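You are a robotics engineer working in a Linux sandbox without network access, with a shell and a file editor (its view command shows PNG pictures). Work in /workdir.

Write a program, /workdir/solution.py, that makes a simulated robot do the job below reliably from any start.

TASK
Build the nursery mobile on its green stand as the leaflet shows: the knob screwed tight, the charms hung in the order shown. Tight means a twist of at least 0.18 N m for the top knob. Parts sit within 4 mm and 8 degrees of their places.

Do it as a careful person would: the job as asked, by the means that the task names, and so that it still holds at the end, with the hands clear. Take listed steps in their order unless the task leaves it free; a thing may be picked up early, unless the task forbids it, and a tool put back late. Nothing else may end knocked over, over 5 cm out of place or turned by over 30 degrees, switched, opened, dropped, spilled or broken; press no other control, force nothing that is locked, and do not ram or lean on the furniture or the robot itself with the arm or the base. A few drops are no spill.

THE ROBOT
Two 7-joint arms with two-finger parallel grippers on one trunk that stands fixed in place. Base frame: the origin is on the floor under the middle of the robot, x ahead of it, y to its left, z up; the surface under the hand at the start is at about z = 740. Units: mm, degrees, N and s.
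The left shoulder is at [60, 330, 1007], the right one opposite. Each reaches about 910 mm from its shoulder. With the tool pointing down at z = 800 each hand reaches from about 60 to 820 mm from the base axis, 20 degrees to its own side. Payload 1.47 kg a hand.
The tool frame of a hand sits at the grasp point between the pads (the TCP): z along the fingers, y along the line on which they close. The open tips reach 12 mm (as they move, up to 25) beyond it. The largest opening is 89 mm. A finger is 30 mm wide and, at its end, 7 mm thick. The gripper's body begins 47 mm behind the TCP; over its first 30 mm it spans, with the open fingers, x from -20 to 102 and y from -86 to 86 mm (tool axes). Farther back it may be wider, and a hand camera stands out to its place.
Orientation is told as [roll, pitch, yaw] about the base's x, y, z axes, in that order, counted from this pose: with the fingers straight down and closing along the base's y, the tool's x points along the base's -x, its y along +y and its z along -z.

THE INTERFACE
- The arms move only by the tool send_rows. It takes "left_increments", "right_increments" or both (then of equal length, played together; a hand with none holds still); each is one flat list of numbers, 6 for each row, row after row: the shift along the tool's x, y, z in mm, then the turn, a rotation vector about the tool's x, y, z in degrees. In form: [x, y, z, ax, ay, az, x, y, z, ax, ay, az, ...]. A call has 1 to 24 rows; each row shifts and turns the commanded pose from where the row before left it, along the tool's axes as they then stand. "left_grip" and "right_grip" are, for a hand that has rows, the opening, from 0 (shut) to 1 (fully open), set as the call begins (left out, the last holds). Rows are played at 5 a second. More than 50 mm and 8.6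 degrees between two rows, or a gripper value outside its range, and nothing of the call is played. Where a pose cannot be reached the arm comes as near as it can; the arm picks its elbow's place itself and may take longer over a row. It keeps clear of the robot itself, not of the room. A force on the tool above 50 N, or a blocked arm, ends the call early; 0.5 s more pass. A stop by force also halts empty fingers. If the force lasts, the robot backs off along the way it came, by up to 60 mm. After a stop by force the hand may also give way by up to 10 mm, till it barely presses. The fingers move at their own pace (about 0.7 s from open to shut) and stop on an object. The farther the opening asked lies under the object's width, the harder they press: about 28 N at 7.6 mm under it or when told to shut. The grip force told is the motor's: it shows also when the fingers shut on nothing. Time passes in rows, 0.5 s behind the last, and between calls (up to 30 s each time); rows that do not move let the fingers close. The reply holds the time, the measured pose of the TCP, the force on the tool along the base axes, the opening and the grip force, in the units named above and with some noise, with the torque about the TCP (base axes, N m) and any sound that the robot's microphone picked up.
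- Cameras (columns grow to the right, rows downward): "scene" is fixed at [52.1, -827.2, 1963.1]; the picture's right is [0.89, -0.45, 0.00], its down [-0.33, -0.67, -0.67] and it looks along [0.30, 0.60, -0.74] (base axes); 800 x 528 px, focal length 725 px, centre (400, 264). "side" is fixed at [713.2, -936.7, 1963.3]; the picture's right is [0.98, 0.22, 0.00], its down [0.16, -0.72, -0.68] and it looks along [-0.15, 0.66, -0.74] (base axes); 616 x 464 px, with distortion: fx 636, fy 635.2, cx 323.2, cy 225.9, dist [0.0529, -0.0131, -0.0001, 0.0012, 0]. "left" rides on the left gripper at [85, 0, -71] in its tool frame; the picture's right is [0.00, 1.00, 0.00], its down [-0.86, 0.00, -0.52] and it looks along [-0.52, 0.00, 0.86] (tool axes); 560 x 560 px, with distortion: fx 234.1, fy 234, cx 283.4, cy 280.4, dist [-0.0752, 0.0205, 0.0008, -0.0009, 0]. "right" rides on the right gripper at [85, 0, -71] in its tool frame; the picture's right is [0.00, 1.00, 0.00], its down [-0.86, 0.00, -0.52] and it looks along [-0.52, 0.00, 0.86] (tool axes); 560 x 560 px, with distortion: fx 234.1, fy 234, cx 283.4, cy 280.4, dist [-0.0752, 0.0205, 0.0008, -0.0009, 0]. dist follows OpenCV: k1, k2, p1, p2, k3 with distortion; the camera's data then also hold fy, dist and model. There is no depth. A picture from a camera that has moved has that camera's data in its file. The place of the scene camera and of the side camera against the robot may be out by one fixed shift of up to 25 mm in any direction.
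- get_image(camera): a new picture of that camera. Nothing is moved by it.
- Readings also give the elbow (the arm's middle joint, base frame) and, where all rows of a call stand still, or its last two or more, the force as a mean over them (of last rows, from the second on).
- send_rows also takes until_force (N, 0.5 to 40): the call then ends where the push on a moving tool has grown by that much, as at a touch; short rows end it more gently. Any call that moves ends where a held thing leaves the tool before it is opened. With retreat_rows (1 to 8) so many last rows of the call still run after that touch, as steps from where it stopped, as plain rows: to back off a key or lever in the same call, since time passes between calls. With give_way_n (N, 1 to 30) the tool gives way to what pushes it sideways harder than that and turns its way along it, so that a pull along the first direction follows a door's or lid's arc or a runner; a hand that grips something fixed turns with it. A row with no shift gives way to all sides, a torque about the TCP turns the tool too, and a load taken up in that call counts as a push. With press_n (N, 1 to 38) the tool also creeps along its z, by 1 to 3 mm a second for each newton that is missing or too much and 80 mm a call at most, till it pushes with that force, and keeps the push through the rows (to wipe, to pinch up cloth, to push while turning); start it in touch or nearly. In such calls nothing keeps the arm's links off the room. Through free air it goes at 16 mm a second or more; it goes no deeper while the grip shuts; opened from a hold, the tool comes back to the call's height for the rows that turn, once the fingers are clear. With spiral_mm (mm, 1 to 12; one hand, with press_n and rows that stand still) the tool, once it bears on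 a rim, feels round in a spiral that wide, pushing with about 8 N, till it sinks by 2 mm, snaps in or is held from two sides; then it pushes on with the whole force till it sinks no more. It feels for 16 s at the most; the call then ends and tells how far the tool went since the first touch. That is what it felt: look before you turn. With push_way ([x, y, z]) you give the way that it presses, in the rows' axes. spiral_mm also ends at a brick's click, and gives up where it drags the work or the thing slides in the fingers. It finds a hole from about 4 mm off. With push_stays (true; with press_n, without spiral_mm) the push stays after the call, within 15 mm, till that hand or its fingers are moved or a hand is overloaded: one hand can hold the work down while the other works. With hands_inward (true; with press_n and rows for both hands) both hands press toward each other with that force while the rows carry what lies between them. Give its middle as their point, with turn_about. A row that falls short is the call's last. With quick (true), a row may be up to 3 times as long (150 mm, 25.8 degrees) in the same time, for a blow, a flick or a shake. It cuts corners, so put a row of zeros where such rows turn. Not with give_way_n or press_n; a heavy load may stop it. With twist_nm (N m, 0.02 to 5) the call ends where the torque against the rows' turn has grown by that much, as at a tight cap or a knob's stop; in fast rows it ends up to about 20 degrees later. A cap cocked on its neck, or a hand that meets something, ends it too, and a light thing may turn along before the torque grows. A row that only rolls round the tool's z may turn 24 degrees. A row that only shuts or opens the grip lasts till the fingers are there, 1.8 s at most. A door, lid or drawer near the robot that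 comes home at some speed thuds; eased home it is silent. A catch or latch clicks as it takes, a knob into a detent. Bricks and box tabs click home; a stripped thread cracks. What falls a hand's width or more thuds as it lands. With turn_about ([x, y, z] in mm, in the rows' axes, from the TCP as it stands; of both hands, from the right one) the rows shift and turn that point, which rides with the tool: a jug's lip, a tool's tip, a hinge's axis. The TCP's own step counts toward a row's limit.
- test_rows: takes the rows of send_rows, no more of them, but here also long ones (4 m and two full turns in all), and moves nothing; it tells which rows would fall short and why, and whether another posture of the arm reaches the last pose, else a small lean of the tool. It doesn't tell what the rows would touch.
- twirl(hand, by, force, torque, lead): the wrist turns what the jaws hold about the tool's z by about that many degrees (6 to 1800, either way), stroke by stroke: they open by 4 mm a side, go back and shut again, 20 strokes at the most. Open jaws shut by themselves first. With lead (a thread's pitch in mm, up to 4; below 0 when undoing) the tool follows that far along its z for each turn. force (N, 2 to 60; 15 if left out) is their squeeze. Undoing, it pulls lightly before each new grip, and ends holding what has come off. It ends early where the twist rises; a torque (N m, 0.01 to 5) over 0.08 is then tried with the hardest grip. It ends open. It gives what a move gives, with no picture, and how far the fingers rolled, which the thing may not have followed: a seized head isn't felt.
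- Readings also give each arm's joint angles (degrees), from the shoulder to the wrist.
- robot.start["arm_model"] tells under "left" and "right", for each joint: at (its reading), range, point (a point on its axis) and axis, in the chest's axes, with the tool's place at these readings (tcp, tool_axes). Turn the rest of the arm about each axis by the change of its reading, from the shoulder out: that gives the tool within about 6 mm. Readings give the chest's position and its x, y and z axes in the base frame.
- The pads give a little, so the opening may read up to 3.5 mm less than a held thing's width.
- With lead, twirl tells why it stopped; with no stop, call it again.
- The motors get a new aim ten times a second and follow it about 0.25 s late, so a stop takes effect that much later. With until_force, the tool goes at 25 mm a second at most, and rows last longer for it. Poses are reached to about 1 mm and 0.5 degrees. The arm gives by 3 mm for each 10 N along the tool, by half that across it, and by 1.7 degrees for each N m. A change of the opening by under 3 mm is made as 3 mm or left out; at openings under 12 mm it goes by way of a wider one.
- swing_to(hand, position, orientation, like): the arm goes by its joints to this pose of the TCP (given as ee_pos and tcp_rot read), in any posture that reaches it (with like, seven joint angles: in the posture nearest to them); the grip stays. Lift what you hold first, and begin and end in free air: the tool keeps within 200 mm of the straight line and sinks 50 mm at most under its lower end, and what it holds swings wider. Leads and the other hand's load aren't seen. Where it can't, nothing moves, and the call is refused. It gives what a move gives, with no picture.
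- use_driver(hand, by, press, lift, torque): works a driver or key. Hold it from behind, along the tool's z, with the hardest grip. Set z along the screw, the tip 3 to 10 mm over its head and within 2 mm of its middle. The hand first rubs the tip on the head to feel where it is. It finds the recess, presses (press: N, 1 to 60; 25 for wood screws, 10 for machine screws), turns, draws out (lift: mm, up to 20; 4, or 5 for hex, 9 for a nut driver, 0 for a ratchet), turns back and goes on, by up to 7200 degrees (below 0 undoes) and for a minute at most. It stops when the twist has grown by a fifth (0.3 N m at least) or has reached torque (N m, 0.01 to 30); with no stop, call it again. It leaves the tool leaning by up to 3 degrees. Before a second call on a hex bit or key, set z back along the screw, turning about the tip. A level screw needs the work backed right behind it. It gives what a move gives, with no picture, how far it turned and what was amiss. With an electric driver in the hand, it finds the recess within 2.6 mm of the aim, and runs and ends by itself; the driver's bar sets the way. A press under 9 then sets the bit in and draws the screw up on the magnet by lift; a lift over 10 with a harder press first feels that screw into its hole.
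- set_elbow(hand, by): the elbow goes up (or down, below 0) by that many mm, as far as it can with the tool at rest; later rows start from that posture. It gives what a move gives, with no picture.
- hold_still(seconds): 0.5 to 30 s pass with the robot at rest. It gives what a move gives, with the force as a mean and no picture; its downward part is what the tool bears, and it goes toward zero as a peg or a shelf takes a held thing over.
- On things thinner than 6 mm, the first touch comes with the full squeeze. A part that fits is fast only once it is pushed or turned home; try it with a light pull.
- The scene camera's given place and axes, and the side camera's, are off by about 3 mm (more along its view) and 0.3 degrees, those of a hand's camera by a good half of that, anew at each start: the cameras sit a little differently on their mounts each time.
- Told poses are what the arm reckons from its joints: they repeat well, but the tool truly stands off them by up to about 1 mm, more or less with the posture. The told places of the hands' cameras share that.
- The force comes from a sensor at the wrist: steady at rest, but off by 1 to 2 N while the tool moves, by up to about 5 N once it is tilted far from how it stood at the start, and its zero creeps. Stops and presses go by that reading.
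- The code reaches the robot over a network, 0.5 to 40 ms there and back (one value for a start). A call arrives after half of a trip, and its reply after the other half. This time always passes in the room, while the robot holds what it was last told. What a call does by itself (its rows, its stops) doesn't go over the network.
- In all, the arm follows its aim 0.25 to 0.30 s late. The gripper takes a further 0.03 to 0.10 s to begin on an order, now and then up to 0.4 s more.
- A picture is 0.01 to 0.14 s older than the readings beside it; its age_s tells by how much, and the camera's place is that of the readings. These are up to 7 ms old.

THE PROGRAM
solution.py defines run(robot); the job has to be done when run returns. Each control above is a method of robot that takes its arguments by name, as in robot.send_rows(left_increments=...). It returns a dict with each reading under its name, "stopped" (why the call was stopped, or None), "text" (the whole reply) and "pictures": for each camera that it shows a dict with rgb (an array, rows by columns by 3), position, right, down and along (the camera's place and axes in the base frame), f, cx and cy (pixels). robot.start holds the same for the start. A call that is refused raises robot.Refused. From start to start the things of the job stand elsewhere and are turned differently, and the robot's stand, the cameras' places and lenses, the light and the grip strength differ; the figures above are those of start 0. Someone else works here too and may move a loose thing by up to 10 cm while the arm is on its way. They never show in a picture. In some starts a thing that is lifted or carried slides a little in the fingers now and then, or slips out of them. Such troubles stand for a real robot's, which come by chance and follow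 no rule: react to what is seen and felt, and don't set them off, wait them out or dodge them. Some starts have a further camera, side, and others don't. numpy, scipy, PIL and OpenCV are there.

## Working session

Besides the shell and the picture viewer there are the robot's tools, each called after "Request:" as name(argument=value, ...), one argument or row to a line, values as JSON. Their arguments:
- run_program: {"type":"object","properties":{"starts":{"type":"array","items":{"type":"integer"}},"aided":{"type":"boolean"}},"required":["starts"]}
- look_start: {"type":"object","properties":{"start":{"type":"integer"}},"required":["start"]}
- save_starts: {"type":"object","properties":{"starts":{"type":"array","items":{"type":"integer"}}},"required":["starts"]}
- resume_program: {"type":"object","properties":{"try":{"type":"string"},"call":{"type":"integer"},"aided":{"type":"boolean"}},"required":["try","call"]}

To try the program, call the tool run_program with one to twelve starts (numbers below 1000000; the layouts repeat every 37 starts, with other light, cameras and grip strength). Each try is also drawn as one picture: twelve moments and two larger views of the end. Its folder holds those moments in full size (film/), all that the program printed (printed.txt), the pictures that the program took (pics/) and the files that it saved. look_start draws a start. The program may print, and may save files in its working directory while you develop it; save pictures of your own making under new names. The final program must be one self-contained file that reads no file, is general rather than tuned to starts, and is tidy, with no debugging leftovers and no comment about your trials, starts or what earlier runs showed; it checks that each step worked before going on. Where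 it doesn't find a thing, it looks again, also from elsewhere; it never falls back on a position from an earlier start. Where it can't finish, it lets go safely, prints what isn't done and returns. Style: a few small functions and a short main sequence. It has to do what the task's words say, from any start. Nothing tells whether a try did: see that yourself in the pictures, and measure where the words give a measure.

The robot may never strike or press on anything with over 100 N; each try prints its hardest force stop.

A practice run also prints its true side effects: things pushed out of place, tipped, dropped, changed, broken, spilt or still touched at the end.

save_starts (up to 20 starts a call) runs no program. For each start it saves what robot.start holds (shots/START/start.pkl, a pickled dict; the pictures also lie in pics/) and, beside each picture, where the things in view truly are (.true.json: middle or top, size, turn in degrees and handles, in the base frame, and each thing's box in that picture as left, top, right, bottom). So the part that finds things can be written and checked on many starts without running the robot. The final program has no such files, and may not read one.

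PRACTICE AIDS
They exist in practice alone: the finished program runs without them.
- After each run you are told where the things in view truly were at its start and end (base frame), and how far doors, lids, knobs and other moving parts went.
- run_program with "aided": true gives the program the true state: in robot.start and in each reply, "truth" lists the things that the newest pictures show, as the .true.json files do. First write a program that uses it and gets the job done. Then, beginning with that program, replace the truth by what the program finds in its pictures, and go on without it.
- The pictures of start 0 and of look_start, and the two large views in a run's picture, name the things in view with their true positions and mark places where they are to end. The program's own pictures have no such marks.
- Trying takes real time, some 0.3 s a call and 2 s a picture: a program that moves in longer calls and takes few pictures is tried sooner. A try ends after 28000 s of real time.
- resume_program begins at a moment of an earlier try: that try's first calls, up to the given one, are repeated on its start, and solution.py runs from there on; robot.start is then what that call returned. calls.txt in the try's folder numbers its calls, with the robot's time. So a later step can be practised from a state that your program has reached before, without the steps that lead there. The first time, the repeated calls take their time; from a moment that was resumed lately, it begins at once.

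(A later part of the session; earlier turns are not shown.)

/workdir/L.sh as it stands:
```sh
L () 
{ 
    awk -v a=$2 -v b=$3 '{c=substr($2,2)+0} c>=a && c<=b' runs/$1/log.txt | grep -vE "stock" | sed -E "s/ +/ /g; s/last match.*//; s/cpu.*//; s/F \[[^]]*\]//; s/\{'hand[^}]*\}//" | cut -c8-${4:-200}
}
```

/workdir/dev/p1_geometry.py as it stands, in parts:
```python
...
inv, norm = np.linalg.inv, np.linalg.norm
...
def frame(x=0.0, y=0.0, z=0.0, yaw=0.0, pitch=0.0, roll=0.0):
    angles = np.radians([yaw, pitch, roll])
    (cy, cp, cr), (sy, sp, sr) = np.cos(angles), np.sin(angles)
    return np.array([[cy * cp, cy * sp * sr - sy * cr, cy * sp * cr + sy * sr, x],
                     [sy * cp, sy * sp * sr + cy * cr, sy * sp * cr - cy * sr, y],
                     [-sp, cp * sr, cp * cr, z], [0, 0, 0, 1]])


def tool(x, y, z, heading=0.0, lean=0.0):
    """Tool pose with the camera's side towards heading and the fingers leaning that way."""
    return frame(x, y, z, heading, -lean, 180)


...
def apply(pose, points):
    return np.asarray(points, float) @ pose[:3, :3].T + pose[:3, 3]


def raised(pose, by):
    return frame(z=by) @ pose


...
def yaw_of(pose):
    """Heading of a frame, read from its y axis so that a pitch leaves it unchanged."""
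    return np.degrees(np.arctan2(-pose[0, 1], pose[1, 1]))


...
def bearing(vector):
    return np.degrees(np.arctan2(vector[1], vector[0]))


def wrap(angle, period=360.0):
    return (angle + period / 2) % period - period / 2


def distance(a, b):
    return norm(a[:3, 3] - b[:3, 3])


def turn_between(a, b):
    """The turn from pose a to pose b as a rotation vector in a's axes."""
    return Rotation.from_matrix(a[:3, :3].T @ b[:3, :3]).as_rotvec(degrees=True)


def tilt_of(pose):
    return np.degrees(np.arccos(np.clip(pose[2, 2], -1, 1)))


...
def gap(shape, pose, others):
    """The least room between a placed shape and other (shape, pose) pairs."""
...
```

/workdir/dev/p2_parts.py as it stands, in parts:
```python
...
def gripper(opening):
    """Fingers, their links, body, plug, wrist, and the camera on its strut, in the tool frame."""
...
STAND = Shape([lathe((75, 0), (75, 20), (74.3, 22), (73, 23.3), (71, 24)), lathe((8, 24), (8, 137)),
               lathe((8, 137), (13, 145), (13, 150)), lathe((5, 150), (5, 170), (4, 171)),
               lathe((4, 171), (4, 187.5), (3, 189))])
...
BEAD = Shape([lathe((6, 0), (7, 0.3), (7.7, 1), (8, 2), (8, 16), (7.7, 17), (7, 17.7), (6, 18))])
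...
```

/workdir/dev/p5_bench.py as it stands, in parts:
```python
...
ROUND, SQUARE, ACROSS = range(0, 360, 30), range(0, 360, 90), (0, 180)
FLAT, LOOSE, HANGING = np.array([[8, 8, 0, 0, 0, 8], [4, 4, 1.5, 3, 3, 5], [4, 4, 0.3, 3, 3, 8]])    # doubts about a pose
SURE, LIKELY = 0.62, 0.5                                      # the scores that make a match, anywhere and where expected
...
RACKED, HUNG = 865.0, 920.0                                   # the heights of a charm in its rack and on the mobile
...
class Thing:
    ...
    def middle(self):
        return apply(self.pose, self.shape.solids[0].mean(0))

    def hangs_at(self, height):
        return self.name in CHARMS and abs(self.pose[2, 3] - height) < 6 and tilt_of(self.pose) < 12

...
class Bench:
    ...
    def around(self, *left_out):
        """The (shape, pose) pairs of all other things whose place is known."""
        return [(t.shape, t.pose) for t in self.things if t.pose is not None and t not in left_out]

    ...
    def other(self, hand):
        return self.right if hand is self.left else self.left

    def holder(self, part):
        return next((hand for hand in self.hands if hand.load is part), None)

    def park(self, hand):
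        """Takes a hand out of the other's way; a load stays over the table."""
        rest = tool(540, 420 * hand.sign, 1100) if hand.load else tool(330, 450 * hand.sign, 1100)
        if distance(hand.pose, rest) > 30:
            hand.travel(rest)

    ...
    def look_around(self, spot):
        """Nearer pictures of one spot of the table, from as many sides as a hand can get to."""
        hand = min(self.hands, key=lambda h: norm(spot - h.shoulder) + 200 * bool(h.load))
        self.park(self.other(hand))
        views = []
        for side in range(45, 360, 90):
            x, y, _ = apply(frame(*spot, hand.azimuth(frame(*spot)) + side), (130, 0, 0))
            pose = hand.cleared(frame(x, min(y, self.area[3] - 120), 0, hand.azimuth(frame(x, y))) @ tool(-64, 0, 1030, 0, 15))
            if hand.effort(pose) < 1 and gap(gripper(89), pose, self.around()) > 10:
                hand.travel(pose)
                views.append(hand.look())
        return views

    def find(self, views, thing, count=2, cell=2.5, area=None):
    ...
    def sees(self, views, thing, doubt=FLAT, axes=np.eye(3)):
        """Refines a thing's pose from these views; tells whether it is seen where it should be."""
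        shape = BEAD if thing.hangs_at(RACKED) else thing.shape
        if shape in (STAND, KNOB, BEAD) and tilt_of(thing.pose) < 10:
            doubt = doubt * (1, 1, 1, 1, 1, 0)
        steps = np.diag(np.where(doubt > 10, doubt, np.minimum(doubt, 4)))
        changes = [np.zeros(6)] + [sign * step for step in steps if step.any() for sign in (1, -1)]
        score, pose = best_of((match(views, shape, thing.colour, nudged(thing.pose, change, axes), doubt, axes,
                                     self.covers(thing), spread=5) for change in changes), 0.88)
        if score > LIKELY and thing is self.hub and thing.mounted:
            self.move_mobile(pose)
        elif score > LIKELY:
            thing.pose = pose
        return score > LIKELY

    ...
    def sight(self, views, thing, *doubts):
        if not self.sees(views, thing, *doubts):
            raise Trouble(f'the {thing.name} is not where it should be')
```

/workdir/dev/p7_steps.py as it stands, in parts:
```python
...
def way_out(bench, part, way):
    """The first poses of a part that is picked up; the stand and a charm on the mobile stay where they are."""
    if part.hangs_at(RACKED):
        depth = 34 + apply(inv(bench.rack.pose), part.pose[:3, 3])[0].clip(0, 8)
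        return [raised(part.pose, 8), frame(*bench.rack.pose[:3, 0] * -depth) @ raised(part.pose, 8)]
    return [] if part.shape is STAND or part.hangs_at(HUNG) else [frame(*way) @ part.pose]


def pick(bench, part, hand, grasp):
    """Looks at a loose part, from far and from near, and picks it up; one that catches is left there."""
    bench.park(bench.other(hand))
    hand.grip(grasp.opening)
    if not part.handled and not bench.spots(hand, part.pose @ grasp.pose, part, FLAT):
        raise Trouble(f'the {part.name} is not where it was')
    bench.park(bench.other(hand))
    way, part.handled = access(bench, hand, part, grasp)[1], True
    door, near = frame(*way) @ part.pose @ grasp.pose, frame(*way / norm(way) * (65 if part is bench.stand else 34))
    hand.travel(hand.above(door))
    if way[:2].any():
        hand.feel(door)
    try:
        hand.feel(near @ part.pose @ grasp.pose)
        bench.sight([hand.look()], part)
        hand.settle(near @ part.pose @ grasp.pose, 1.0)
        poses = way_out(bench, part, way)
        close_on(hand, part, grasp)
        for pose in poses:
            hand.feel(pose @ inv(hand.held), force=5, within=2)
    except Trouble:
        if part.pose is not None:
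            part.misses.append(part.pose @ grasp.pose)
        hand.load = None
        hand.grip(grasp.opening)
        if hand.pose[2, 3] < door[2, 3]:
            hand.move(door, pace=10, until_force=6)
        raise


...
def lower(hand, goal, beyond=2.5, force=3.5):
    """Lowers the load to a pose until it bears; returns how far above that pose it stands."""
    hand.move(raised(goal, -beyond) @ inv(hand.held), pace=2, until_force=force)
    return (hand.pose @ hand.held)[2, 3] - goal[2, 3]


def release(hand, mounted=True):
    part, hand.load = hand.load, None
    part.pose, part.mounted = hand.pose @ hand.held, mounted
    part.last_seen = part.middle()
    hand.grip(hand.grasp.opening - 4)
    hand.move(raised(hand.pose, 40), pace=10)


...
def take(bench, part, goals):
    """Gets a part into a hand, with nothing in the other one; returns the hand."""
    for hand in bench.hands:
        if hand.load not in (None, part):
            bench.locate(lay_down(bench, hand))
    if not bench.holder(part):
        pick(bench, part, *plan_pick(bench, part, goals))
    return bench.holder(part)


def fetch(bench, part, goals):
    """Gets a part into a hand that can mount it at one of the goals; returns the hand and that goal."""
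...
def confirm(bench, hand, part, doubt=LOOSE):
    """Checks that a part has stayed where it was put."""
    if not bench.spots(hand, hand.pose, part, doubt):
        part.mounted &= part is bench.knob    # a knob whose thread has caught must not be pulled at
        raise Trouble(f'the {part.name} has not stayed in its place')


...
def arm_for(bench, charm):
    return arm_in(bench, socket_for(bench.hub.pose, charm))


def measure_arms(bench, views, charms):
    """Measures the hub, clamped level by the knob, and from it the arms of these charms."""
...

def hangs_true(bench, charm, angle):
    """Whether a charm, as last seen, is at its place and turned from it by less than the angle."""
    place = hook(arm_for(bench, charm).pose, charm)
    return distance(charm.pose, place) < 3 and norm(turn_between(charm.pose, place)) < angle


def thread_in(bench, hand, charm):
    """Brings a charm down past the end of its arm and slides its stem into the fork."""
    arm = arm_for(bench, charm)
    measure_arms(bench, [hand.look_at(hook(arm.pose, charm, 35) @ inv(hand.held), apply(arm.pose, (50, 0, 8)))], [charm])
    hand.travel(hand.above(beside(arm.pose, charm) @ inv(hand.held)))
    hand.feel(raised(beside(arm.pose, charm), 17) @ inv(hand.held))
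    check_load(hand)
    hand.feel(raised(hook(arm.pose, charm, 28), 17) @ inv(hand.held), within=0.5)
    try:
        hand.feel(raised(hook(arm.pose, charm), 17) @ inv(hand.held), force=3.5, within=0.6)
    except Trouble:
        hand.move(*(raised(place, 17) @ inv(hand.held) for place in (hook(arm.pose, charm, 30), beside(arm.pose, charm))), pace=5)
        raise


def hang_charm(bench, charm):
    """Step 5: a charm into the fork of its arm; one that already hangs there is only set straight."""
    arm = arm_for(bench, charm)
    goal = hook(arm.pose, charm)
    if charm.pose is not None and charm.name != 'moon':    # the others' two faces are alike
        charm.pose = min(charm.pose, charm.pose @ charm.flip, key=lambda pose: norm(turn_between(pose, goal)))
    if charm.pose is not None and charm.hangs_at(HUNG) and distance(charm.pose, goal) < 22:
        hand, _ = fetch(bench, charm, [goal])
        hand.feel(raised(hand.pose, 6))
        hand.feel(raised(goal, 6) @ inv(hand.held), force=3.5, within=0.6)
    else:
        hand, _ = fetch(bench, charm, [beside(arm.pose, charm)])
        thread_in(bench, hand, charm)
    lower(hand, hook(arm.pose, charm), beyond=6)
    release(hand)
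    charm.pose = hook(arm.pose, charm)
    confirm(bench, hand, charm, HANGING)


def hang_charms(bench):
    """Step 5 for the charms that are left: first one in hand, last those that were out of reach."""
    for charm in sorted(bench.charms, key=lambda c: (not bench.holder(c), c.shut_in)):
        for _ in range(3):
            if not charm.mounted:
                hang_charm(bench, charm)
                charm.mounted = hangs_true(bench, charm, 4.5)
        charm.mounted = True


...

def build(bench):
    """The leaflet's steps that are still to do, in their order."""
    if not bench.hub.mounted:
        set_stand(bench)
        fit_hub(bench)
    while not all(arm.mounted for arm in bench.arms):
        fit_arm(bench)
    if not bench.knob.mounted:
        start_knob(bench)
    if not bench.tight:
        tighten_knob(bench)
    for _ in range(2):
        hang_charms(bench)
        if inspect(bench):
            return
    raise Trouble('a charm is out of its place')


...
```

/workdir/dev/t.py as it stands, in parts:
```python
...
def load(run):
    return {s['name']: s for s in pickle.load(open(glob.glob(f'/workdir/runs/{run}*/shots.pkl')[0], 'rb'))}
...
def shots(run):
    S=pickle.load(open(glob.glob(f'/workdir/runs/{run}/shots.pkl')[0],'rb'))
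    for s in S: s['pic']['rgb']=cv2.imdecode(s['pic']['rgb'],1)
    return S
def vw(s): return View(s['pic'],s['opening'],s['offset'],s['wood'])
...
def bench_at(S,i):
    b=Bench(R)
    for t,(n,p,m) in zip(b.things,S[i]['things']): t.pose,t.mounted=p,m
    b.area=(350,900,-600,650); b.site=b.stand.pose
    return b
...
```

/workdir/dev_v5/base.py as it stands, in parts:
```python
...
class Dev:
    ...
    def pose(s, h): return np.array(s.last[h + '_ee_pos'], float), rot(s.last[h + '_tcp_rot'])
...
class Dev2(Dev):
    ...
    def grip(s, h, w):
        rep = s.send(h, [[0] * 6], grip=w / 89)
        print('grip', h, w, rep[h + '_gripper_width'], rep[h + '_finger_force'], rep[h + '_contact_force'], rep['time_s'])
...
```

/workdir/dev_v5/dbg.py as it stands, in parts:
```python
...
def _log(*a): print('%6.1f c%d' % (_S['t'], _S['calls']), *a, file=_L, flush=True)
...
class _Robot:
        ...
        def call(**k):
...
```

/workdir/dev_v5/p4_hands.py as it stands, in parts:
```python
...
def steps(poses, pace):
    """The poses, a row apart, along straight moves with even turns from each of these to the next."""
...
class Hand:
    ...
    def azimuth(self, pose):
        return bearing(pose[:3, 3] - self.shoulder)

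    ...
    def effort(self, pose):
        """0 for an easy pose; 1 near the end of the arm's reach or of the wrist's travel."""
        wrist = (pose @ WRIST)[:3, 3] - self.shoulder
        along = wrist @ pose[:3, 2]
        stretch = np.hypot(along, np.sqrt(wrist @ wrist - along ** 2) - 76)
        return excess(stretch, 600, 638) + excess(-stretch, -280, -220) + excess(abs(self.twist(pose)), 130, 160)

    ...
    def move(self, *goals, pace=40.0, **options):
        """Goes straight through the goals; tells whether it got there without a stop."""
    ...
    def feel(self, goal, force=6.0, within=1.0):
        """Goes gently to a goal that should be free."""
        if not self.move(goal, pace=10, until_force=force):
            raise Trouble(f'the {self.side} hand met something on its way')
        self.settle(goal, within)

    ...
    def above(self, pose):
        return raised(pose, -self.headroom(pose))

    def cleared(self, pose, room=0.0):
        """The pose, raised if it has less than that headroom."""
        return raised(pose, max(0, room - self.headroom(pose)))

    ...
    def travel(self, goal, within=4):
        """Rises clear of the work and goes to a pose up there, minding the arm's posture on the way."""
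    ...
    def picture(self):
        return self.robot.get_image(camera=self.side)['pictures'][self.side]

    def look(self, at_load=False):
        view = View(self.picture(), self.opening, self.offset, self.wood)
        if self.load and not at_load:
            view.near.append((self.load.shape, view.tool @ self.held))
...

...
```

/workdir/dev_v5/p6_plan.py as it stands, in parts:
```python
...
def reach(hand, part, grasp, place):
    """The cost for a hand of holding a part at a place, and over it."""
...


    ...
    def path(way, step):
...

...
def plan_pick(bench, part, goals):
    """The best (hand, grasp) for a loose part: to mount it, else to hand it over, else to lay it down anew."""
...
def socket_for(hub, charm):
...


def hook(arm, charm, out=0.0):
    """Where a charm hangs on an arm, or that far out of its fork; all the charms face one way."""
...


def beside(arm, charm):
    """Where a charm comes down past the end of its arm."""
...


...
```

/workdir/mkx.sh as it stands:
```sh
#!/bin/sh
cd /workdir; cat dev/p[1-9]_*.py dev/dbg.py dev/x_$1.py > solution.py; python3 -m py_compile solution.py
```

View /workdir/tmp/a.png

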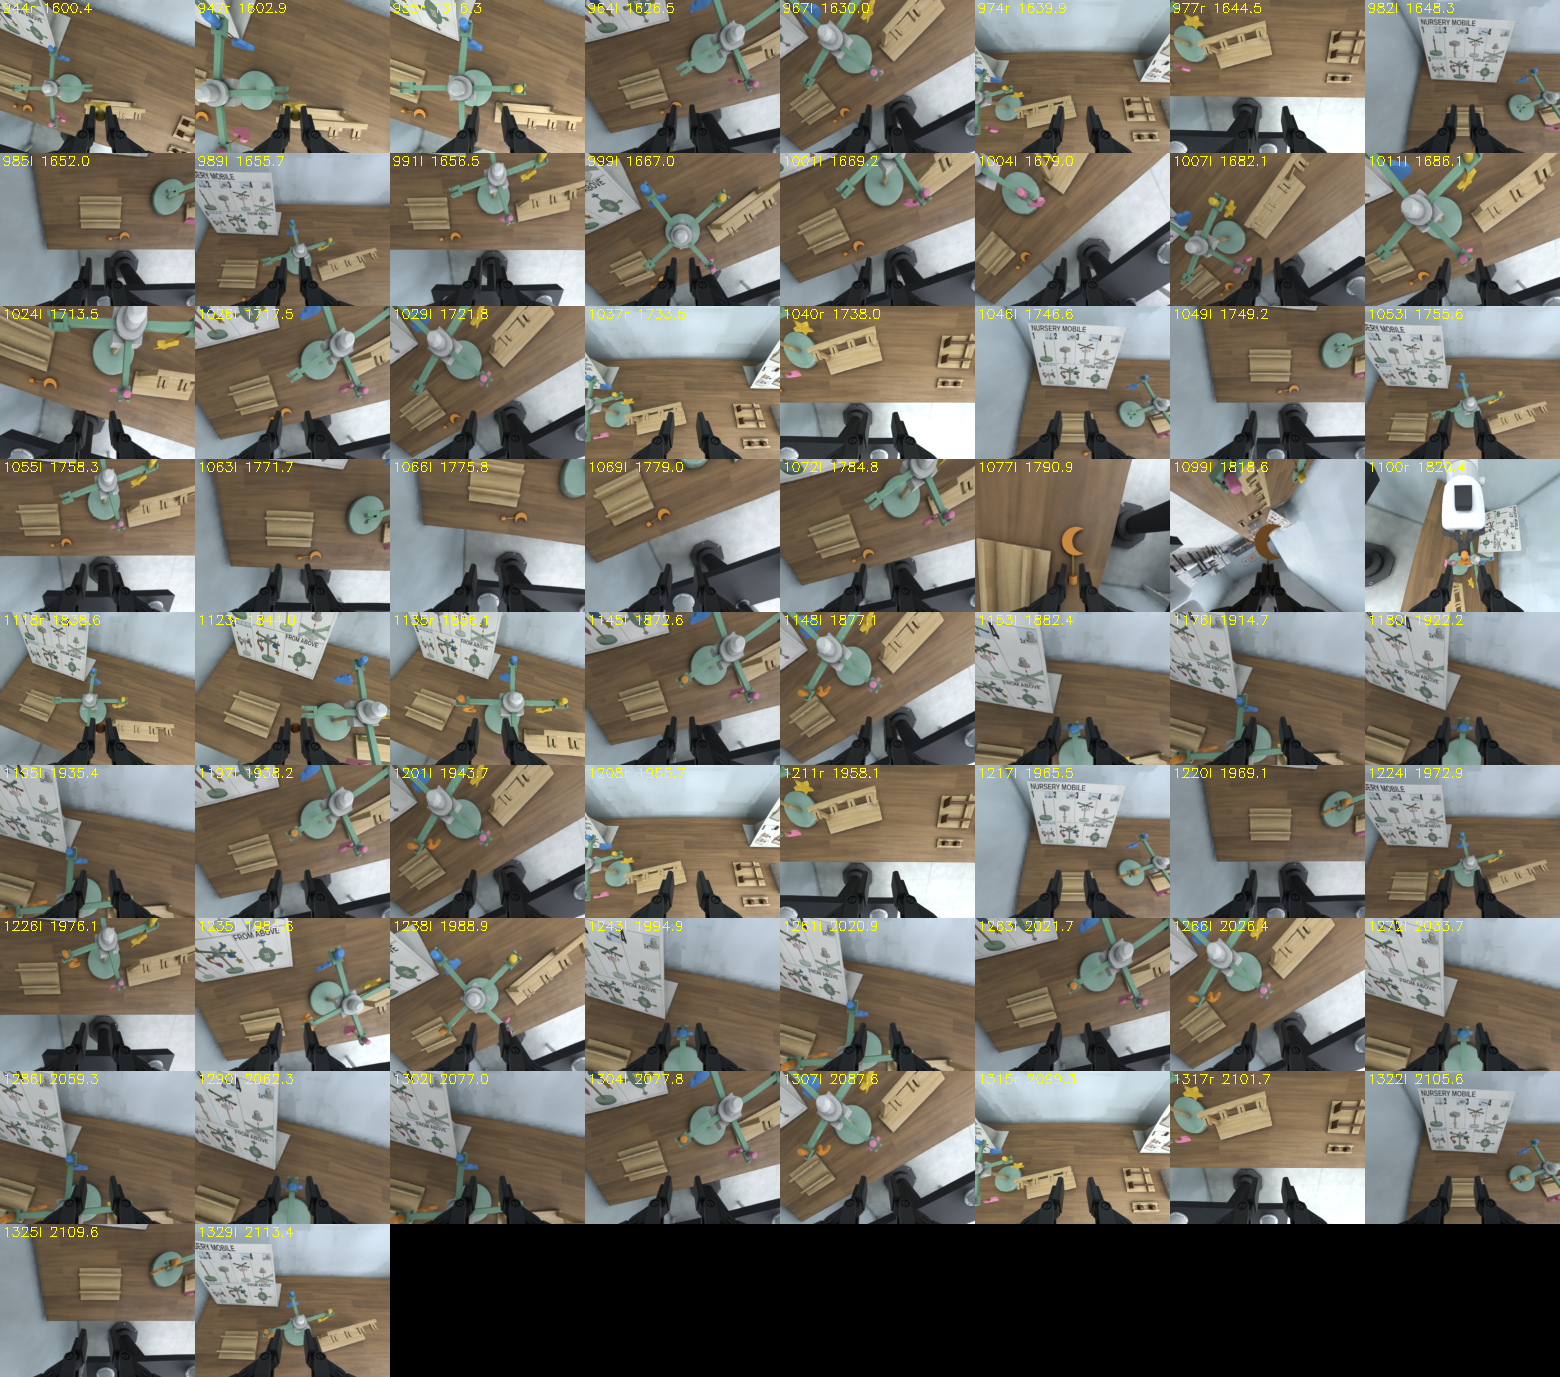

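```bash
cd /workdir && cat > tmp/m43.py <<'E'
exec(open('dev/t.py').read()); exec(open('dev/p7_steps.py').read())
import re
for f in sorted(glob.glob('runs/03[2689]_*')+glob.glob('runs/02[123]_*')):
    S=pickle.load(open(f+'/shots.pkl','rb')); b=bench_at(S,len(S)-1); log=open(f+'/log.txt').read()
    re_=re.findall(r'plan (\w+) \[ *\S+ +\S+ +9[12]\d\.',log)
    if b.hub.pose is None or not all(a.mounted and a.pose is not None for a in b.arms): print(f[5:],'-'); continue
    print(f[5:],np.round([wrap(yaw_of(a.pose)-yaw_of(b.hub.pose),90) for a in b.arms],1),'reach %.0f'%min(norm((b.hub.pose[:3,3]-h.shoulder)[:2]) for h in b.hands),re_)
E
python3 tmp/m43.py 2>&1 | tail -60
```

```text
021_start50 [0.6 1.2 0.  0.3] reach 598 []
021_start51 -
021_start52 [0.1 1.  0.6 1.6] reach 624 []
021_start53 [ 0.9 -0.3  0.2  0.9] reach 589 []
021_start54 [ 0.2 -1.7 -0.9 -0. ] reach 588 []
021_start55 [ 1.2 -0.1  0.7  0.9] reach 581 []
021_start56 [0.3 1.1 0.2 0.4] reach 551 ['moon']
021_start57 [0.2 0.6 0.1 1.1] reach 650 []
022_start58 [ 1.1  1.  -0.1  1.8] reach 499 []
022_start59 [1.  0.5 1.4 1.1] reach 632 []
022_start60 [0.6 1.1 1.  0.7] reach 554 []
022_start61 [1.  0.7 0.9 0.6] reach 612 []
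022_start62 [1.3 1.2 0.3 0.9] reach 615 []
022_start63 [-0.1  0.3 -1.7  1.8] reach 616 []
022_start64 [ 0.5  0.1  1.3 -0.1] reach 489 []
022_start65 [0.3 0.2 0.4 0.9] reach 467 []
023_start66 [0.2 1.5 1.2 0.5] reach 604 []
023_start67 [0.3 1.  0.2 0.8] reach 569 []
023_start68 [0.8 0.6 1.4 0.7] reach 578 []
023_start69 [-0.6  1.1  0.5 -0. ] reach 567 []
023_start70 [0.7 0.4 1.1 0.7] reach 556 ['star']
023_start71 [0.5 0.5 0.1 0.4] reach 563 []
023_start72 [-0.4  1.5  0.5  1.9] reach 619 []
023_start73 [ 0.7 -0.   0.5  0. ] reach 501 []
032_start80 [1.3 0.3 0.7 1. ] reach 534 ['star', 'star']
032_start81 [0.9 0.9 0.8 0.9] reach 510 []
032_start82 [1.2 0.1 0.2 0.5] reach 604 []
032_start83 [1.  1.  1.2 1.5] reach 578 []
032_start84 [0.4 1.  1.5 0.6] reach 576 []
032_start85 [0.6 0.8 0.5 1.6] reach 554 ['star']
032_start86 [-0.3  3.   0.6  1.8] reach 601 ['star', 'star', 'star', 'heart', 'moon', 'cloud', 'star']
032_start87 [0.7 1.2 0.5 1.4] reach 599 []
036_start88 [1.3 0.4 0.8 0.4] reach 566 []
036_start89 [0.1 1.  0.5 0.9] reach 623 []
036_start90 [0.7 0.3 0.6 1.1] reach 588 ['star']
036_start91 [0.1 0.5 0.2 0.8] reach 515 []
036_start92 [-0.5  0.6  0.8 -0.4] reach 649 []
036_start93 [0.3 0.7 0.9 0.1] reach 552 []
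036_start94 [0.1 0.2 0.6 0.8] reach 649 []
036_start95 [1.1 1.7 0.6 0.8] reach 542 ['cloud']
036_start96 [ 0.8 -0.5  0.3  0.4] reach 634 ['star', 'star']
036_start97 [0.7 1.  0.7 0.7] reach 555 []
038_start100 [1.  0.5 1.  0.4] reach 615 []
038_start101 [-0.  -0.3  0.5 -0.1] reach 488 ['heart', 'heart']
038_start102 [0.7 1.4 0.2 1.4] reach 467 []
038_start103 [0.4 1.7 1.6 0.6] reach 643 ['moon']
038_start104 [-0.5 -0.1 -0.5  1.3] reach 574 ['moon']
038_start105 [1.1 0.7 0.6 0.3] reach 576 []
038_start106 [2.  0.  0.7 0.9] reach 570 []
038_start107 [-0.   0.1  1.5  0.4] reach 564 []
038_start98 [-0.1  0.7  0.1  0.9] reach 648 ['moon']
038_start99 [0.7 0.2 1.7 1.2] reach 611 []
039_start52 [ 1.2 -0.2  1.2  0.4] reach 619 []
039_start56 [ 0.9 -0.1  2.   0.2] reach 551 []
039_start60 [-2.1 -0.8 -0.4 -1.8] reach 553 []
039_start61 [-0.5  2.3  0.   0.3] reach 647 []
039_start65 [-0.2 -0.8  1.  -0.4] reach 466 []
039_start69 [0.1 0.1 3.3 0. ] reach 569 []
```

```bash
cd /workdir && rm -rf dev_v5 && cp -r dev dev_v5 && cat > tmp/m44.py <<'E'
import os; os.environ['OMP_NUM_THREADS']=os.environ['OPENBLAS_NUM_THREADS']='1'
exec(open('dev/t.py').read()); exec(open('dev/p7_steps.py').read())
from multiprocessing import Pool
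D=np.array(eval(sys.argv[1])); ERR=eval(sys.argv[2])
def one(f):
    cv2.setNumThreads(1)
    S=pickle.load(open(f+'/shots.pkl','rb')); b=bench_at(S,len(S)-1)
    if not all(p.mounted for p in b.parts): return []
    same=[s for s in S[-4:] if all(np.allclose(p,q) for (_,p,_),(_,q,_) in zip(s['things'],S[-1]['things']))]
    for s in same: s['pic']['rgb']=cv2.imdecode(s['pic']['rgb'],1)
    V=[vw(s) for s in same]; measure_arms(b,V,b.charms); out=[]
    for c in b.charms:
        H=hook(arm_for(b,c).pose,c)
        for e in ERR:
            c.pose=H@frame(yaw=e); ok=b.sees(V,c,D); out.append((f[5:],len(V),c.name,e,ok,distance(c.pose,H),norm(turn_between(c.pose,H)),turn_between(H,c.pose)[2],tilt_of(c.pose)))
        c.pose=H
    return out
res=sum(Pool(2).map(one,sorted(glob.glob('runs/03[68]_*')),1),[])
for e in ERR:
    r=[x for x in res if x[3]==e]; ok=[x for x in r if x[4]]
    print(e,len(r),'seen',len(ok),'dist',np.percentile([x[5] for x in ok],[50,90,100]),'turn',np.percentile([x[6] for x in ok],[50,90,100]),'tilt',np.percentile([x[8] for x in ok],[50,90,100]))
    for x in ok:
        if x[6]>4.5: print('    ',x[:4],np.round(x[5:],1))
E
time python3 tmp/m44.py "[4,4,0.3,1.5,1.5,15]" "[0,12,-25]"
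```

```text
0 72 seen 72 dist [0.96 1.99 2.81] turn [0.85 2.42 3.84] tilt [0.33 0.71 1.15]
12 72 seen 72 dist [0.96 1.94 2.79] turn [0.96 2.18 3.74] tilt [0.33 0.78 1.14]
-25 72 seen 72 dist [0.96 2.01 2.81] turn [0.93 2.96 4.25] tilt [0.32 0.65 1.15]
real	3m2.625s
user	5m38.461s
sys	0m0.476s
```

```bash
cd /workdir && python3 - <<'E'
import sys; sys.path.insert(0,'dev'); from ed import sub
sub('p5','[4, 4, 0.3, 3, 3, 8]])','[4, 4, 0.3, 1.5, 1.5, 15]])')
sub('p5','''        """Nearer pictures of one spot of the table, from as many sides as a hand can get to."""
        hand = min(self.hands, key=lambda h: norm(spot - h.shoulder) + 200 * bool(h.load))
        self.park(self.other(hand))
        views = []
        for side in range(45, 360, 90):
            x, y, _ = apply(frame(*spot, hand.azimuth(frame(*spot)) + side), (130, 0, 0))
            pose = hand.cleared(frame(x, min(y, self.area[3] - 120), 0, hand.azimuth(frame(x, y))) @ tool(-64, 0, 1030, 0, 15))
            if hand.effort(pose) < 1 and gap(gripper(89), pose, self.around()) > 10:
                hand.travel(pose)
                views.append(hand.look())
        return views
''','''        """Nearer pictures of one spot from four sides, as far round it as a hand can get."""
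        hand = min(self.hands, key=lambda h: norm(spot - h.shoulder) + 200 * bool(h.load))
        self.park(self.other(hand))
        views = []
        for aside, aheads in ((92, (92, 45, 0)), (92, [-92]), (-92, [-92]), (-92, (92, 45, 0))):
            for ahead in aheads:
                x, y, _ = apply(frame(*spot, hand.azimuth(frame(*spot))), (ahead, aside, 0))
                lean = max(15, 9 - bearing((1120 - spot[2], ahead)))
                eye = frame(x, min(y, self.area[3] - 120), 0, hand.azimuth(frame(x, y)))
                pose = hand.cleared(eye @ tool(1.7 * lean - 90, 0, 1030, 0, lean))
                if hand.effort(pose) < 1 and gap(gripper(89), pose, self.around()) > 10:
                    hand.travel(pose)
                    views.append(hand.look())
                    break
        return views
''')
sub('p5','''        shape = BEAD if thing.hangs_at(RACKED) else thing.shape
''','''        plate_hidden = thing.hangs_at(RACKED) or thing.hangs_at(HUNG) and len(views) == 1
        shape = BEAD if plate_hidden else thing.shape
''')
sub('p7','''    """The first poses of a part that is picked up; the stand and a charm on the mobile stay where they are."""''',
'''    """The first poses of a part that is picked up."""''')
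sub('p7','''    return [] if part.shape is STAND or part.hangs_at(HUNG) else [frame(*way) @ part.pose]''','''    return [frame(*way) @ part.pose]''')
sub('p7','''def pick(bench, part, hand, grasp):
    """Looks at a loose part, from far and from near, and picks it up; one that catches is left there."""''','''def pick(bench, part, hand, grasp, lift):
    """Looks at a part, from far and from near, and grips it; one that catches as it is lifted is left there."""''')
sub('p7','poses = way_out(bench, part, way)\n','poses = way_out(bench, part, way) if lift else []\n')
sub('p7','pick(bench, part, *plan_pick(bench, part, goals))','pick(bench, part, *plan_pick(bench, part, goals), lift=part is not bench.stand)')
s=open('dev/p7_steps.py').read()
a=s.index('def hangs_true'); b=s.index('def thread_in'); s=s[:a]+s[b:]
a=s.index('def hang_charm('); b=s.index('def build(')
s=s[:a]+'''def set_straight(bench, charm, goal):
    """Lifts a charm a little in its fork, by any side of its bead, and turns it true; returns the hand."""
    grasps = [grasp._replace(pose=frame(yaw=yaw) @ grasp.pose) for grasp, yaw in product(charm.grasps(), ROUND)]
    hand, grasp = min(product(bench.hands, grasps),
                      key=lambda hold: sum(reach(hold[0], charm, hold[1], place) for place in (charm.pose, goal)))
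    pick(bench, charm, hand, grasp, lift=False)
    hand.move(raised(hand.pose, 6), raised(goal, 6) @ inv(hand.held), pace=5, until_force=3.5)
    return hand


def hang_charm(bench, charm):
    """Step 5: a charm into the fork of its arm; one that already hangs there is only set straight."""
    arm = arm_for(bench, charm)
    goal = hook(arm.pose, charm)
    if charm.pose is not None and charm.name != 'moon':    # the others' two faces are alike
        charm.pose = min(charm.pose, charm.pose @ charm.flip, key=lambda pose: norm(turn_between(pose, goal)))
    if charm.pose is not None and distance(charm.pose, goal) < 22 and tilt_of(charm.pose) < 30:
        hand = set_straight(bench, charm, goal)
    else:
        hand, _ = fetch(bench, charm, [beside(arm.pose, charm)])
        thread_in(bench, hand, charm)
    lower(hand, hook(arm.pose, charm), beyond=6)
    release(hand)
    charm.pose = hook(arm.pose, charm)
    confirm(bench, hand, charm, HANGING)


def inspect(bench):
    """Looks at the mobile from all sides and tells if it is right; a charm out of its place counts as not hung."""
    views = bench.look_around(bench.hub.middle())
    measure_arms(bench, views, bench.charms)
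    for charm in bench.charms:
        place = hook(arm_for(bench, charm).pose, charm)
        charm.pose, charm.mounted = place, False
        bench.sight(views, charm, HANGING)
        charm.mounted = distance(charm.pose, place) < 3.5 and norm(turn_between(charm.pose, place)) < 5.5
    return all(charm.mounted for charm in bench.charms)


'''+s[b:]
s=s.replace('''    for _ in range(2):
        hang_charms(bench)
''','''    for _ in range(3):
        for charm in sorted(bench.charms, key=lambda c: (not bench.holder(c), c.shut_in)):    # one in hand goes first
            if not charm.mounted:
                hang_charm(bench, charm)
''')
open('dev/p7_steps.py','w').write(s)
E
cat > dev/x_turn.py <<'E'

_inspect = inspect; _done = []; _rng = np.random.default_rng()
def _truth(hand):
    hand.picture(); _log('  TRUTH', *['%s %s %s' % (t['name'][:10], t.get('centre', t.get('middle')), t.get('turn', t.get('yaw_deg', t.get('turned')))) for t in _S['truth'] if t['name'].startswith('mobile') or t['name'].endswith('charm')])
def inspect(bench):
    ok = _inspect(bench)
    if ok and not _done:
        _done.append(1)
        for charm, angle in zip(bench.charms, _rng.permutation([10, -20, 35, -75])):
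            _log('FIXTURE', charm.name, angle)
            goal = hook(arm_for(bench, charm).pose, charm, _rng.uniform(-3, 6)) @ frame(yaw=angle)
            hand = set_straight(bench, charm, goal); lower(hand, goal, beyond=6); release(hand)
        for push in (7, 0):
            charm = bench.charms[1]; arm = arm_for(bench, charm); goal = socket_for(bench.hub.pose, charm) @ frame(yaw=push) @ frame(20)
            hand, grasp = min(product(bench.hands, arm.grasps()), key=lambda h: reach(h[0], arm, h[1], goal))
            bench.park(bench.other(hand)); hand.grip(50); hand.travel(hand.above(goal @ grasp.pose)); _truth(hand)
            hand.feel(goal @ grasp.pose, within=0.4); hand.grip(0); hand.call(hand.robot.hold_still, seconds=0.5); hand.grip(50); hand.move(hand.above(hand.pose))
            measure_arms(bench, bench.look_around(bench.hub.middle()), bench.charms); _truth(bench.left)
        return _inspect(bench)
    return ok
E
./mkx.sh turn; python3 -c "
import json;print(json.load(open('shots/0/pics/000_scene.true.json'))['things'][0])"
```

```text
{'name': 'mobile stand', 'centre': [483.0, 0.0, 835.0], 'size': [150.0, 150.0, 189.0], 'yaw': 163.0, 'tilt': 0, 'foot_top_z': [740.0, 929.0], 'box': [384, 251, 447, 309]}
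```

```bash
cd /workdir && python3 - <<'E'
import sys; sys.path.insert(0,'dev'); from ed import sub
sub('p7','''    hand.move(raised(hand.pose, 6), raised(goal, 6) @ inv(hand.held), pace=5, until_force=3.5)
''','''    here = hand.pose @ hand.held
    hand.move(*(pose @ inv(hand.held) for pose in steps((here, raised(here, 6), raised(goal, 6)), 3)), until_force=3.5)
''')
E
sed -i "s/t.get('turn', t.get('yaw_deg', t.get('turned')))/t['yaw']/" dev/x_turn.py; ./mkx.sh turn
```

```text
(no output)
```

Request:
run_program(
  starts=[109,108,94,113],
  aided=true,
)

```text
start 109: the program ran to its end; ended at 1337 s after 872 calls; force stops 0; side effects: none; picture: runs/042_start109/film.png
truly, at the start (base frame, mm): mobile stand middle [753.0, 92.0, 835.0], turned -4.0 degrees; mobile hub middle [546.0, 94.0, 751.0], turned -24.0 degrees; mobile arm middle [640.0, 446.0, 766.0], turned 0.0 degrees; mobile arm middle [640.0, 396.0, 766.0], turned 0.0 degrees; mobile arm middle [640.0, 346.0, 766.0], turned 0.0 degrees; mobile arm middle [639.0, 296.0, 766.0], turned 0.0 degrees; star charm middle [696.0, -232.0, 828.0], turned -76.0 degrees; cloud charm middle [664.0, -104.0, 832.0], turned -76.0 degrees; moon charm middle [711.0, -296.0, 827.0], turned -76.0 degrees; heart charm middle [680.0, -168.0, 827.0], turned -76.0 degrees; top knob middle [594.0, 181.0, 756.0], turned -101.0 degrees; parts board middle [641.0, 371.0, 755.0], turned -90.0 degrees; end knob middle [560.0, -676.0, 761.0], turned 28.0 degrees; knob rest middle [560.0, -710.0, 747.0], turned -90.0 degrees; ribbon rod middle [675.0, -709.0, 766.0], turned 90.0 degrees
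truly, at the end (base frame, mm): mobile stand middle [660.0, 141.0, 835.0], turned -2.0 degrees; mobile hub middle [659.0, 140.0, 901.0], turned -56.0 degrees; mobile arm middle [616.0, 202.0, 908.0], turned 126.0 degrees; mobile arm middle [722.0, 182.0, 908.0], turned 33.0 degrees; mobile arm middle [598.0, 98.0, 908.0], turned -146.0 degrees; mobile arm middle [704.0, 81.0, 908.0], turned -53.0 degrees; star charm middle [732.0, 45.0, 883.0], turned -53.0 degrees; cloud charm middle [760.0, 207.0, 887.0], turned -58.0 degrees; moon charm middle [591.0, 239.0, 882.0], turned -56.0 degrees; heart charm middle [561.0, 74.0, 882.0], turned -56.0 degrees; top knob middle [660.0, 141.0, 935.0], turned 16.0 degrees
the moon has slipped out of the fingers
the star is not where it should be

start 108: the program ran to its end; ended at 1123 s after 758 calls; force stops 0; side effects: none; picture: runs/042_start108/film.png
truly, at the start (base frame, mm): mobile stand middle [561.0, 208.0, 835.0], turned 172.0 degrees; mobile hub middle [405.0, 167.0, 751.0], turned 93.0 degrees; mobile arm middle [561.0, 565.0, 766.0], turned 10.0 degrees; mobile arm middle [570.0, 516.0, 766.0], turned 10.0 degrees; mobile arm middle [579.0, 466.0, 766.0], turned 10.0 degrees; mobile arm middle [588.0, 417.0, 766.0], turned 10.0 degrees; star charm middle [562.0, -231.0, 828.0], turned -101.0 degrees; cloud charm middle [588.0, -102.0, 832.0], turned -101.0 degrees; moon charm middle [550.0, -295.0, 827.0], turned -101.0 degrees; heart charm middle [575.0, -166.0, 827.0], turned -101.0 degrees; top knob middle [389.0, 377.0, 756.0], turned -10.0 degrees; parts board middle [576.0, 491.0, 755.0], turned -80.0 degrees; charm stand middle [559.0, -197.0, 804.0], turned 169.0 degrees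; nursery mobile leaflet middle [810.0, 290.0, 873.0], turned -84.0 degrees
truly, at the end (base frame, mm): mobile stand middle [560.0, 208.0, 835.0], turned 173.0 degrees; mobile hub middle [561.0, 208.0, 901.0], turned 36.0 degrees; mobile arm middle [518.0, 268.0, 908.0], turned 125.0 degrees; mobile arm middle [621.0, 252.0, 908.0], turned 37.0 degrees; mobile arm middle [500.0, 164.0, 908.0], turned -144.0 degrees; mobile arm middle [605.0, 147.0, 908.0], turned -54.0 degrees; star charm middle [632.0, 111.0, 883.0], turned -53.0 degrees; cloud charm middle [659.0, 280.0, 887.0], turned -54.0 degrees; moon charm middle [492.0, 307.0, 882.0], turned -53.0 degrees; heart charm middle [465.0, 139.0, 882.0], turned -54.0 degrees; top knob middle [560.0, 208.0, 935.0], turned 32.0 degrees; end knob middle [410.0, -626.0, 761.0], turned 28.0 degrees; knob rest middle [410.0, -660.0, 747.0], turned -90.0 degrees; ribbon rod middle [525.0, -659.0, 766.0], turned 90.0 degrees; parts board middle [576.0, 491.0, 755.0], turned -80.0 degrees
the cloud is not where it should be

start 94: the program ran to its end; ended at 1544 s after 1000 calls; force stops 0; side effects: none; picture: runs/042_start94/film.png
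truly, at the start (base frame, mm): mobile stand middle [653.0, 65.0, 835.0], turned 55.0 degrees; mobile hub middle [466.0, -113.0, 751.0], turned -87.0 degrees; mobile arm middle [705.0, 425.0, 766.0], turned -5.0 degrees; mobile arm middle [701.0, 375.0, 766.0], turned -5.0 degrees; mobile arm middle [696.0, 325.0, 766.0], turned -5.0 degrees; mobile arm middle [692.0, 275.0, 766.0], turned -5.0 degrees; star charm middle [532.0, -347.0, 828.0], turned -88.0 degrees; cloud charm middle [526.0, -215.0, 832.0], turned -88.0 degrees; moon charm middle [534.0, -413.0, 827.0], turned -88.0 degrees; heart charm middle [529.0, -281.0, 827.0], turned -88.0 degrees; top knob middle [486.0, 283.0, 756.0], turned -91.0 degrees; parts board middle [700.0, 350.0, 755.0], turned -95.0 degrees; charm stand middle [520.0, -315.0, 804.0], turned -178.0 degrees; nursery mobile leaflet middle [923.0, 377.0, 873.0], turned -94.0 degrees
truly, at the end (base frame, mm): mobile stand middle [653.0, 65.0, 835.0], turned 55.0 degrees; mobile hub middle [652.0, 65.0, 901.0], turned -66.0 degrees; mobile arm middle [621.0, 132.0, 908.0], turned 115.0 degrees; mobile arm middle [721.0, 94.0, 908.0], turned 23.0 degrees; mobile arm middle [585.0, 33.0, 908.0], turned -154.0 degrees; mobile arm middle [683.0, -3.0, 908.0], turned -65.0 degrees; star charm middle [704.0, -45.0, 883.0], turned 116.0 degrees; cloud charm middle [763.0, 112.0, 887.0], turned -66.0 degrees; moon charm middle [603.0, 172.0, 882.0], turned -64.0 degrees; heart charm middle [544.0, 12.0, 882.0], turned -65.0 degrees; top knob middle [652.0, 65.0, 935.0], turned -66.0 degrees; charm stand middle [520.0, -314.0, 804.0], turned -178.0 degrees
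the star has slipped out of the fingers
the star has slipped out of the fingers
the star has slipped out of the fingers
the star is not where it should be

start 113: the program ran to its end; ended at 1254 s after 812 calls; force stops 0; side effects: none; picture: runs/042_start113/film.png
truly, at the start (base frame, mm): mobile stand middle [731.0, -43.0, 835.0], turned 87.0 degrees; mobile hub middle [533.0, 97.0, 751.0], turned -97.0 degrees; mobile arm middle [461.0, 379.0, 766.0], turned 18.0 degrees; mobile arm middle [477.0, 331.0, 766.0], turned 18.0 degrees; mobile arm middle [493.0, 284.0, 766.0], turned 18.0 degrees; mobile arm middle [509.0, 236.0, 766.0], turned 18.0 degrees; star charm middle [550.0, -309.0, 828.0], turned -64.0 degrees; cloud charm middle [491.0, -191.0, 832.0], turned -64.0 degrees; moon charm middle [579.0, -368.0, 827.0], turned -64.0 degrees; heart charm middle [520.0, -250.0, 827.0], turned -64.0 degrees; top knob middle [451.0, 531.0, 756.0], turned 55.0 degrees; parts board middle [487.0, 308.0, 755.0], turned -72.0 degrees; nursery mobile leaflet middle [814.0, 353.0, 873.0], turned -86.0 degrees; charm stand middle [526.0, -284.0, 804.0], turned -154.0 degrees
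truly, at the end (base frame, mm): mobile stand middle [518.0, 59.0, 835.0], turned 83.0 degrees; mobile hub middle [518.0, 59.0, 901.0], turned -172.0 degrees; mobile arm middle [509.0, 133.0, 908.0], turned 98.0 degrees; mobile arm middle [592.0, 69.0, 908.0], turned 9.0 degrees; mobile arm middle [444.0, 48.0, 908.0], turned -171.0 degrees; mobile arm middle [529.0, -15.0, 908.0], turned -81.0 degrees; star charm middle [535.0, -61.0, 883.0], turned -82.0 degrees; cloud charm middle [636.0, 76.0, 887.0], turned -82.0 degrees; moon charm middle [503.0, 177.0, 882.0], turned -78.0 degrees; heart charm middle [399.0, 41.0, 882.0], turned -81.0 degrees; top knob middle [518.0, 59.0, 935.0], turned 52.0 degrees; parts board middle [487.0, 308.0, 755.0], turned -72.0 degrees; charm stand middle [526.0, -284.0, 804.0], turned -153.0 degrees
the heart is not where it should be
```

```bash
cd /workdir && for s in 109 108 94 113; do echo == $s; grep -E "TRUTH" runs/042_start$s/log.txt | sed -E 's/ +/ /g; s/mobile //g; s/\[[^]]*\] //g; s/ ch[a-z]*//g' | cut -c1-200; done; . ./L.sh; grep -nE "TROUBLE|FIXTURE|blocked|EXC" runs/042_start{94,113}/log.txt | sed -E 's/ +/ /g' | cut -c14-190
```

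```text
== 109
1040.5 c649 TRUTH sta -3.0 hub -57.0 arm 124.0 arm 33.0 arm -147.0 arm -54.0 star -130.0 cloud -77.0 moon -45.0 heart -23.0
1067.1 c673 TRUTH sta 0.0 hub -54.0 arm 129.0 arm 36.0 arm -144.0 arm -51.0 star -127.0 cloud -74.0 moon -40.0 heart -21.0
1076.4 c679 TRUTH sta 0.0 hub -54.0 arm 129.0 arm 36.0 arm -144.0 arm -51.0 star -127.0 cloud -74.0 moon -40.0 heart -21.0
1101.3 c703 TRUTH sta -2.0 hub -56.0 arm 126.0 arm 34.0 arm -146.0 arm -53.0 star -129.0 cloud -76.0 moon -41.0 heart -22.0
== 108
 812.1 c521 TRUTH sta 172.0 hub 35.0 arm 123.0 arm 36.0 arm -144.0 arm -54.0 star -74.0 cloud -129.0 moon -45.0 heart -22.0
 837.0 c545 TRUTH sta 173.0 hub 36.0 arm 132.0 arm 37.0 arm -144.0 arm -53.0 star -73.0 cloud -128.0 moon -35.0 heart -21.0
 848.4 c551 TRUTH sta 173.0 hub 36.0 arm 132.0 arm 37.0 arm -144.0 arm -53.0 star -73.0 cloud -128.0 moon -35.0 heart -21.0
 872.9 c575 TRUTH sta 173.0 hub 36.0 arm 126.0 arm 37.0 arm -144.0 arm -53.0 star -73.0 cloud -128.0 moon -40.0 heart -21.0
== 94
1213.8 c747 TRUTH sta 55.0 hub -66.0 arm 113.0 arm 24.0 arm -156.0 arm -66.0 star 39.0 cloud -31.0 moon -87.0 heart -56.0
1237.4 c769 TRUTH sta 55.0 hub -66.0 arm 120.0 arm 24.0 arm -156.0 arm -65.0 star 40.0 cloud -31.0 moon -75.0 heart -56.0
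1247.0 c775 TRUTH sta 55.0 hub -66.0 arm 120.0 arm 24.0 arm -156.0 arm -65.0 star 40.0 cloud -31.0 moon -75.0 heart -56.0
1270.6 c798 TRUTH sta 55.0 hub -66.0 arm 115.0 arm 24.0 arm -156.0 arm -66.0 star 39.0 cloud -31.0 moon -80.0 heart -56.0
== 113
 979.2 c602 TRUTH sta 82.0 hub -173.0 arm 98.0 arm 8.0 arm -172.0 arm -82.0 star -72.0 cloud -101.0 moon -47.0 heart -157.0
1010.1 c629 TRUTH sta 83.0 hub -172.0 arm 104.0 arm 9.0 arm -171.0 arm -82.0 star -71.0 cloud -100.0 moon -43.0 heart -157.0
1025.5 c638 TRUTH sta 83.0 hub -172.0 arm 104.0 arm 9.0 arm -171.0 arm -82.0 star -71.0 cloud -100.0 moon -43.0 heart -157.0
1057.2 c665 TRUTH sta 83.0 hub -172.0 arm 98.0 arm 9.0 arm -171.0 arm -82.0 star -71.0 cloud -100.0 moon -47.0 heart -157.0
t94/log.txt:111: 698.7 c409 TROUBLE #62 ('the star has slipped out of the fingers',) ['look_at', 'travel', 'move', 'send'] last match 1.00
t94/log.txt:124: 796.5 c463 TROUBLE #73 ('the star has slipped out of the fingers',) ['lay_down', 'travel', 'move', 'send'] last match 0.91
t94/log.txt:135: 899.8 c523 TROUBLE #84 ('the star has slipped out of the fingers',) ['lay_down', 'lower', 'move', 'send'] last match 0.61
t94/log.txt:179:1111.1 c670 FIXTURE heart 10
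t94/log.txt:184:1131.9 c683 FIXTURE moon -20
t94/log.txt:189:1147.0 c696 FIXTURE cloud 35
t94/log.txt:194:1164.5 c711 FIXTURE star -75
t94/log.txt:228:1280.9 c809 TROUBLE #130 ('the star is not where it should be',) ['build', 'inspect', 'inspect', 'sight'] last match 0.44
t113/log.txt:138: 858.6 c510 FIXTURE heart -75
t113/log.txt:143: 897.8 c535 FIXTURE moon 35
t113/log.txt:149: 927.8 c559 FIXTURE cloud -20
t113/log.txt:154: 945.3 c575 FIXTURE star 10
t113/log.txt:181:1069.0 c676 TROUBLE #98 ('the heart is not where it should be',) ['build', 'inspect', 'inspect', 'sight'] last match 0.42
```

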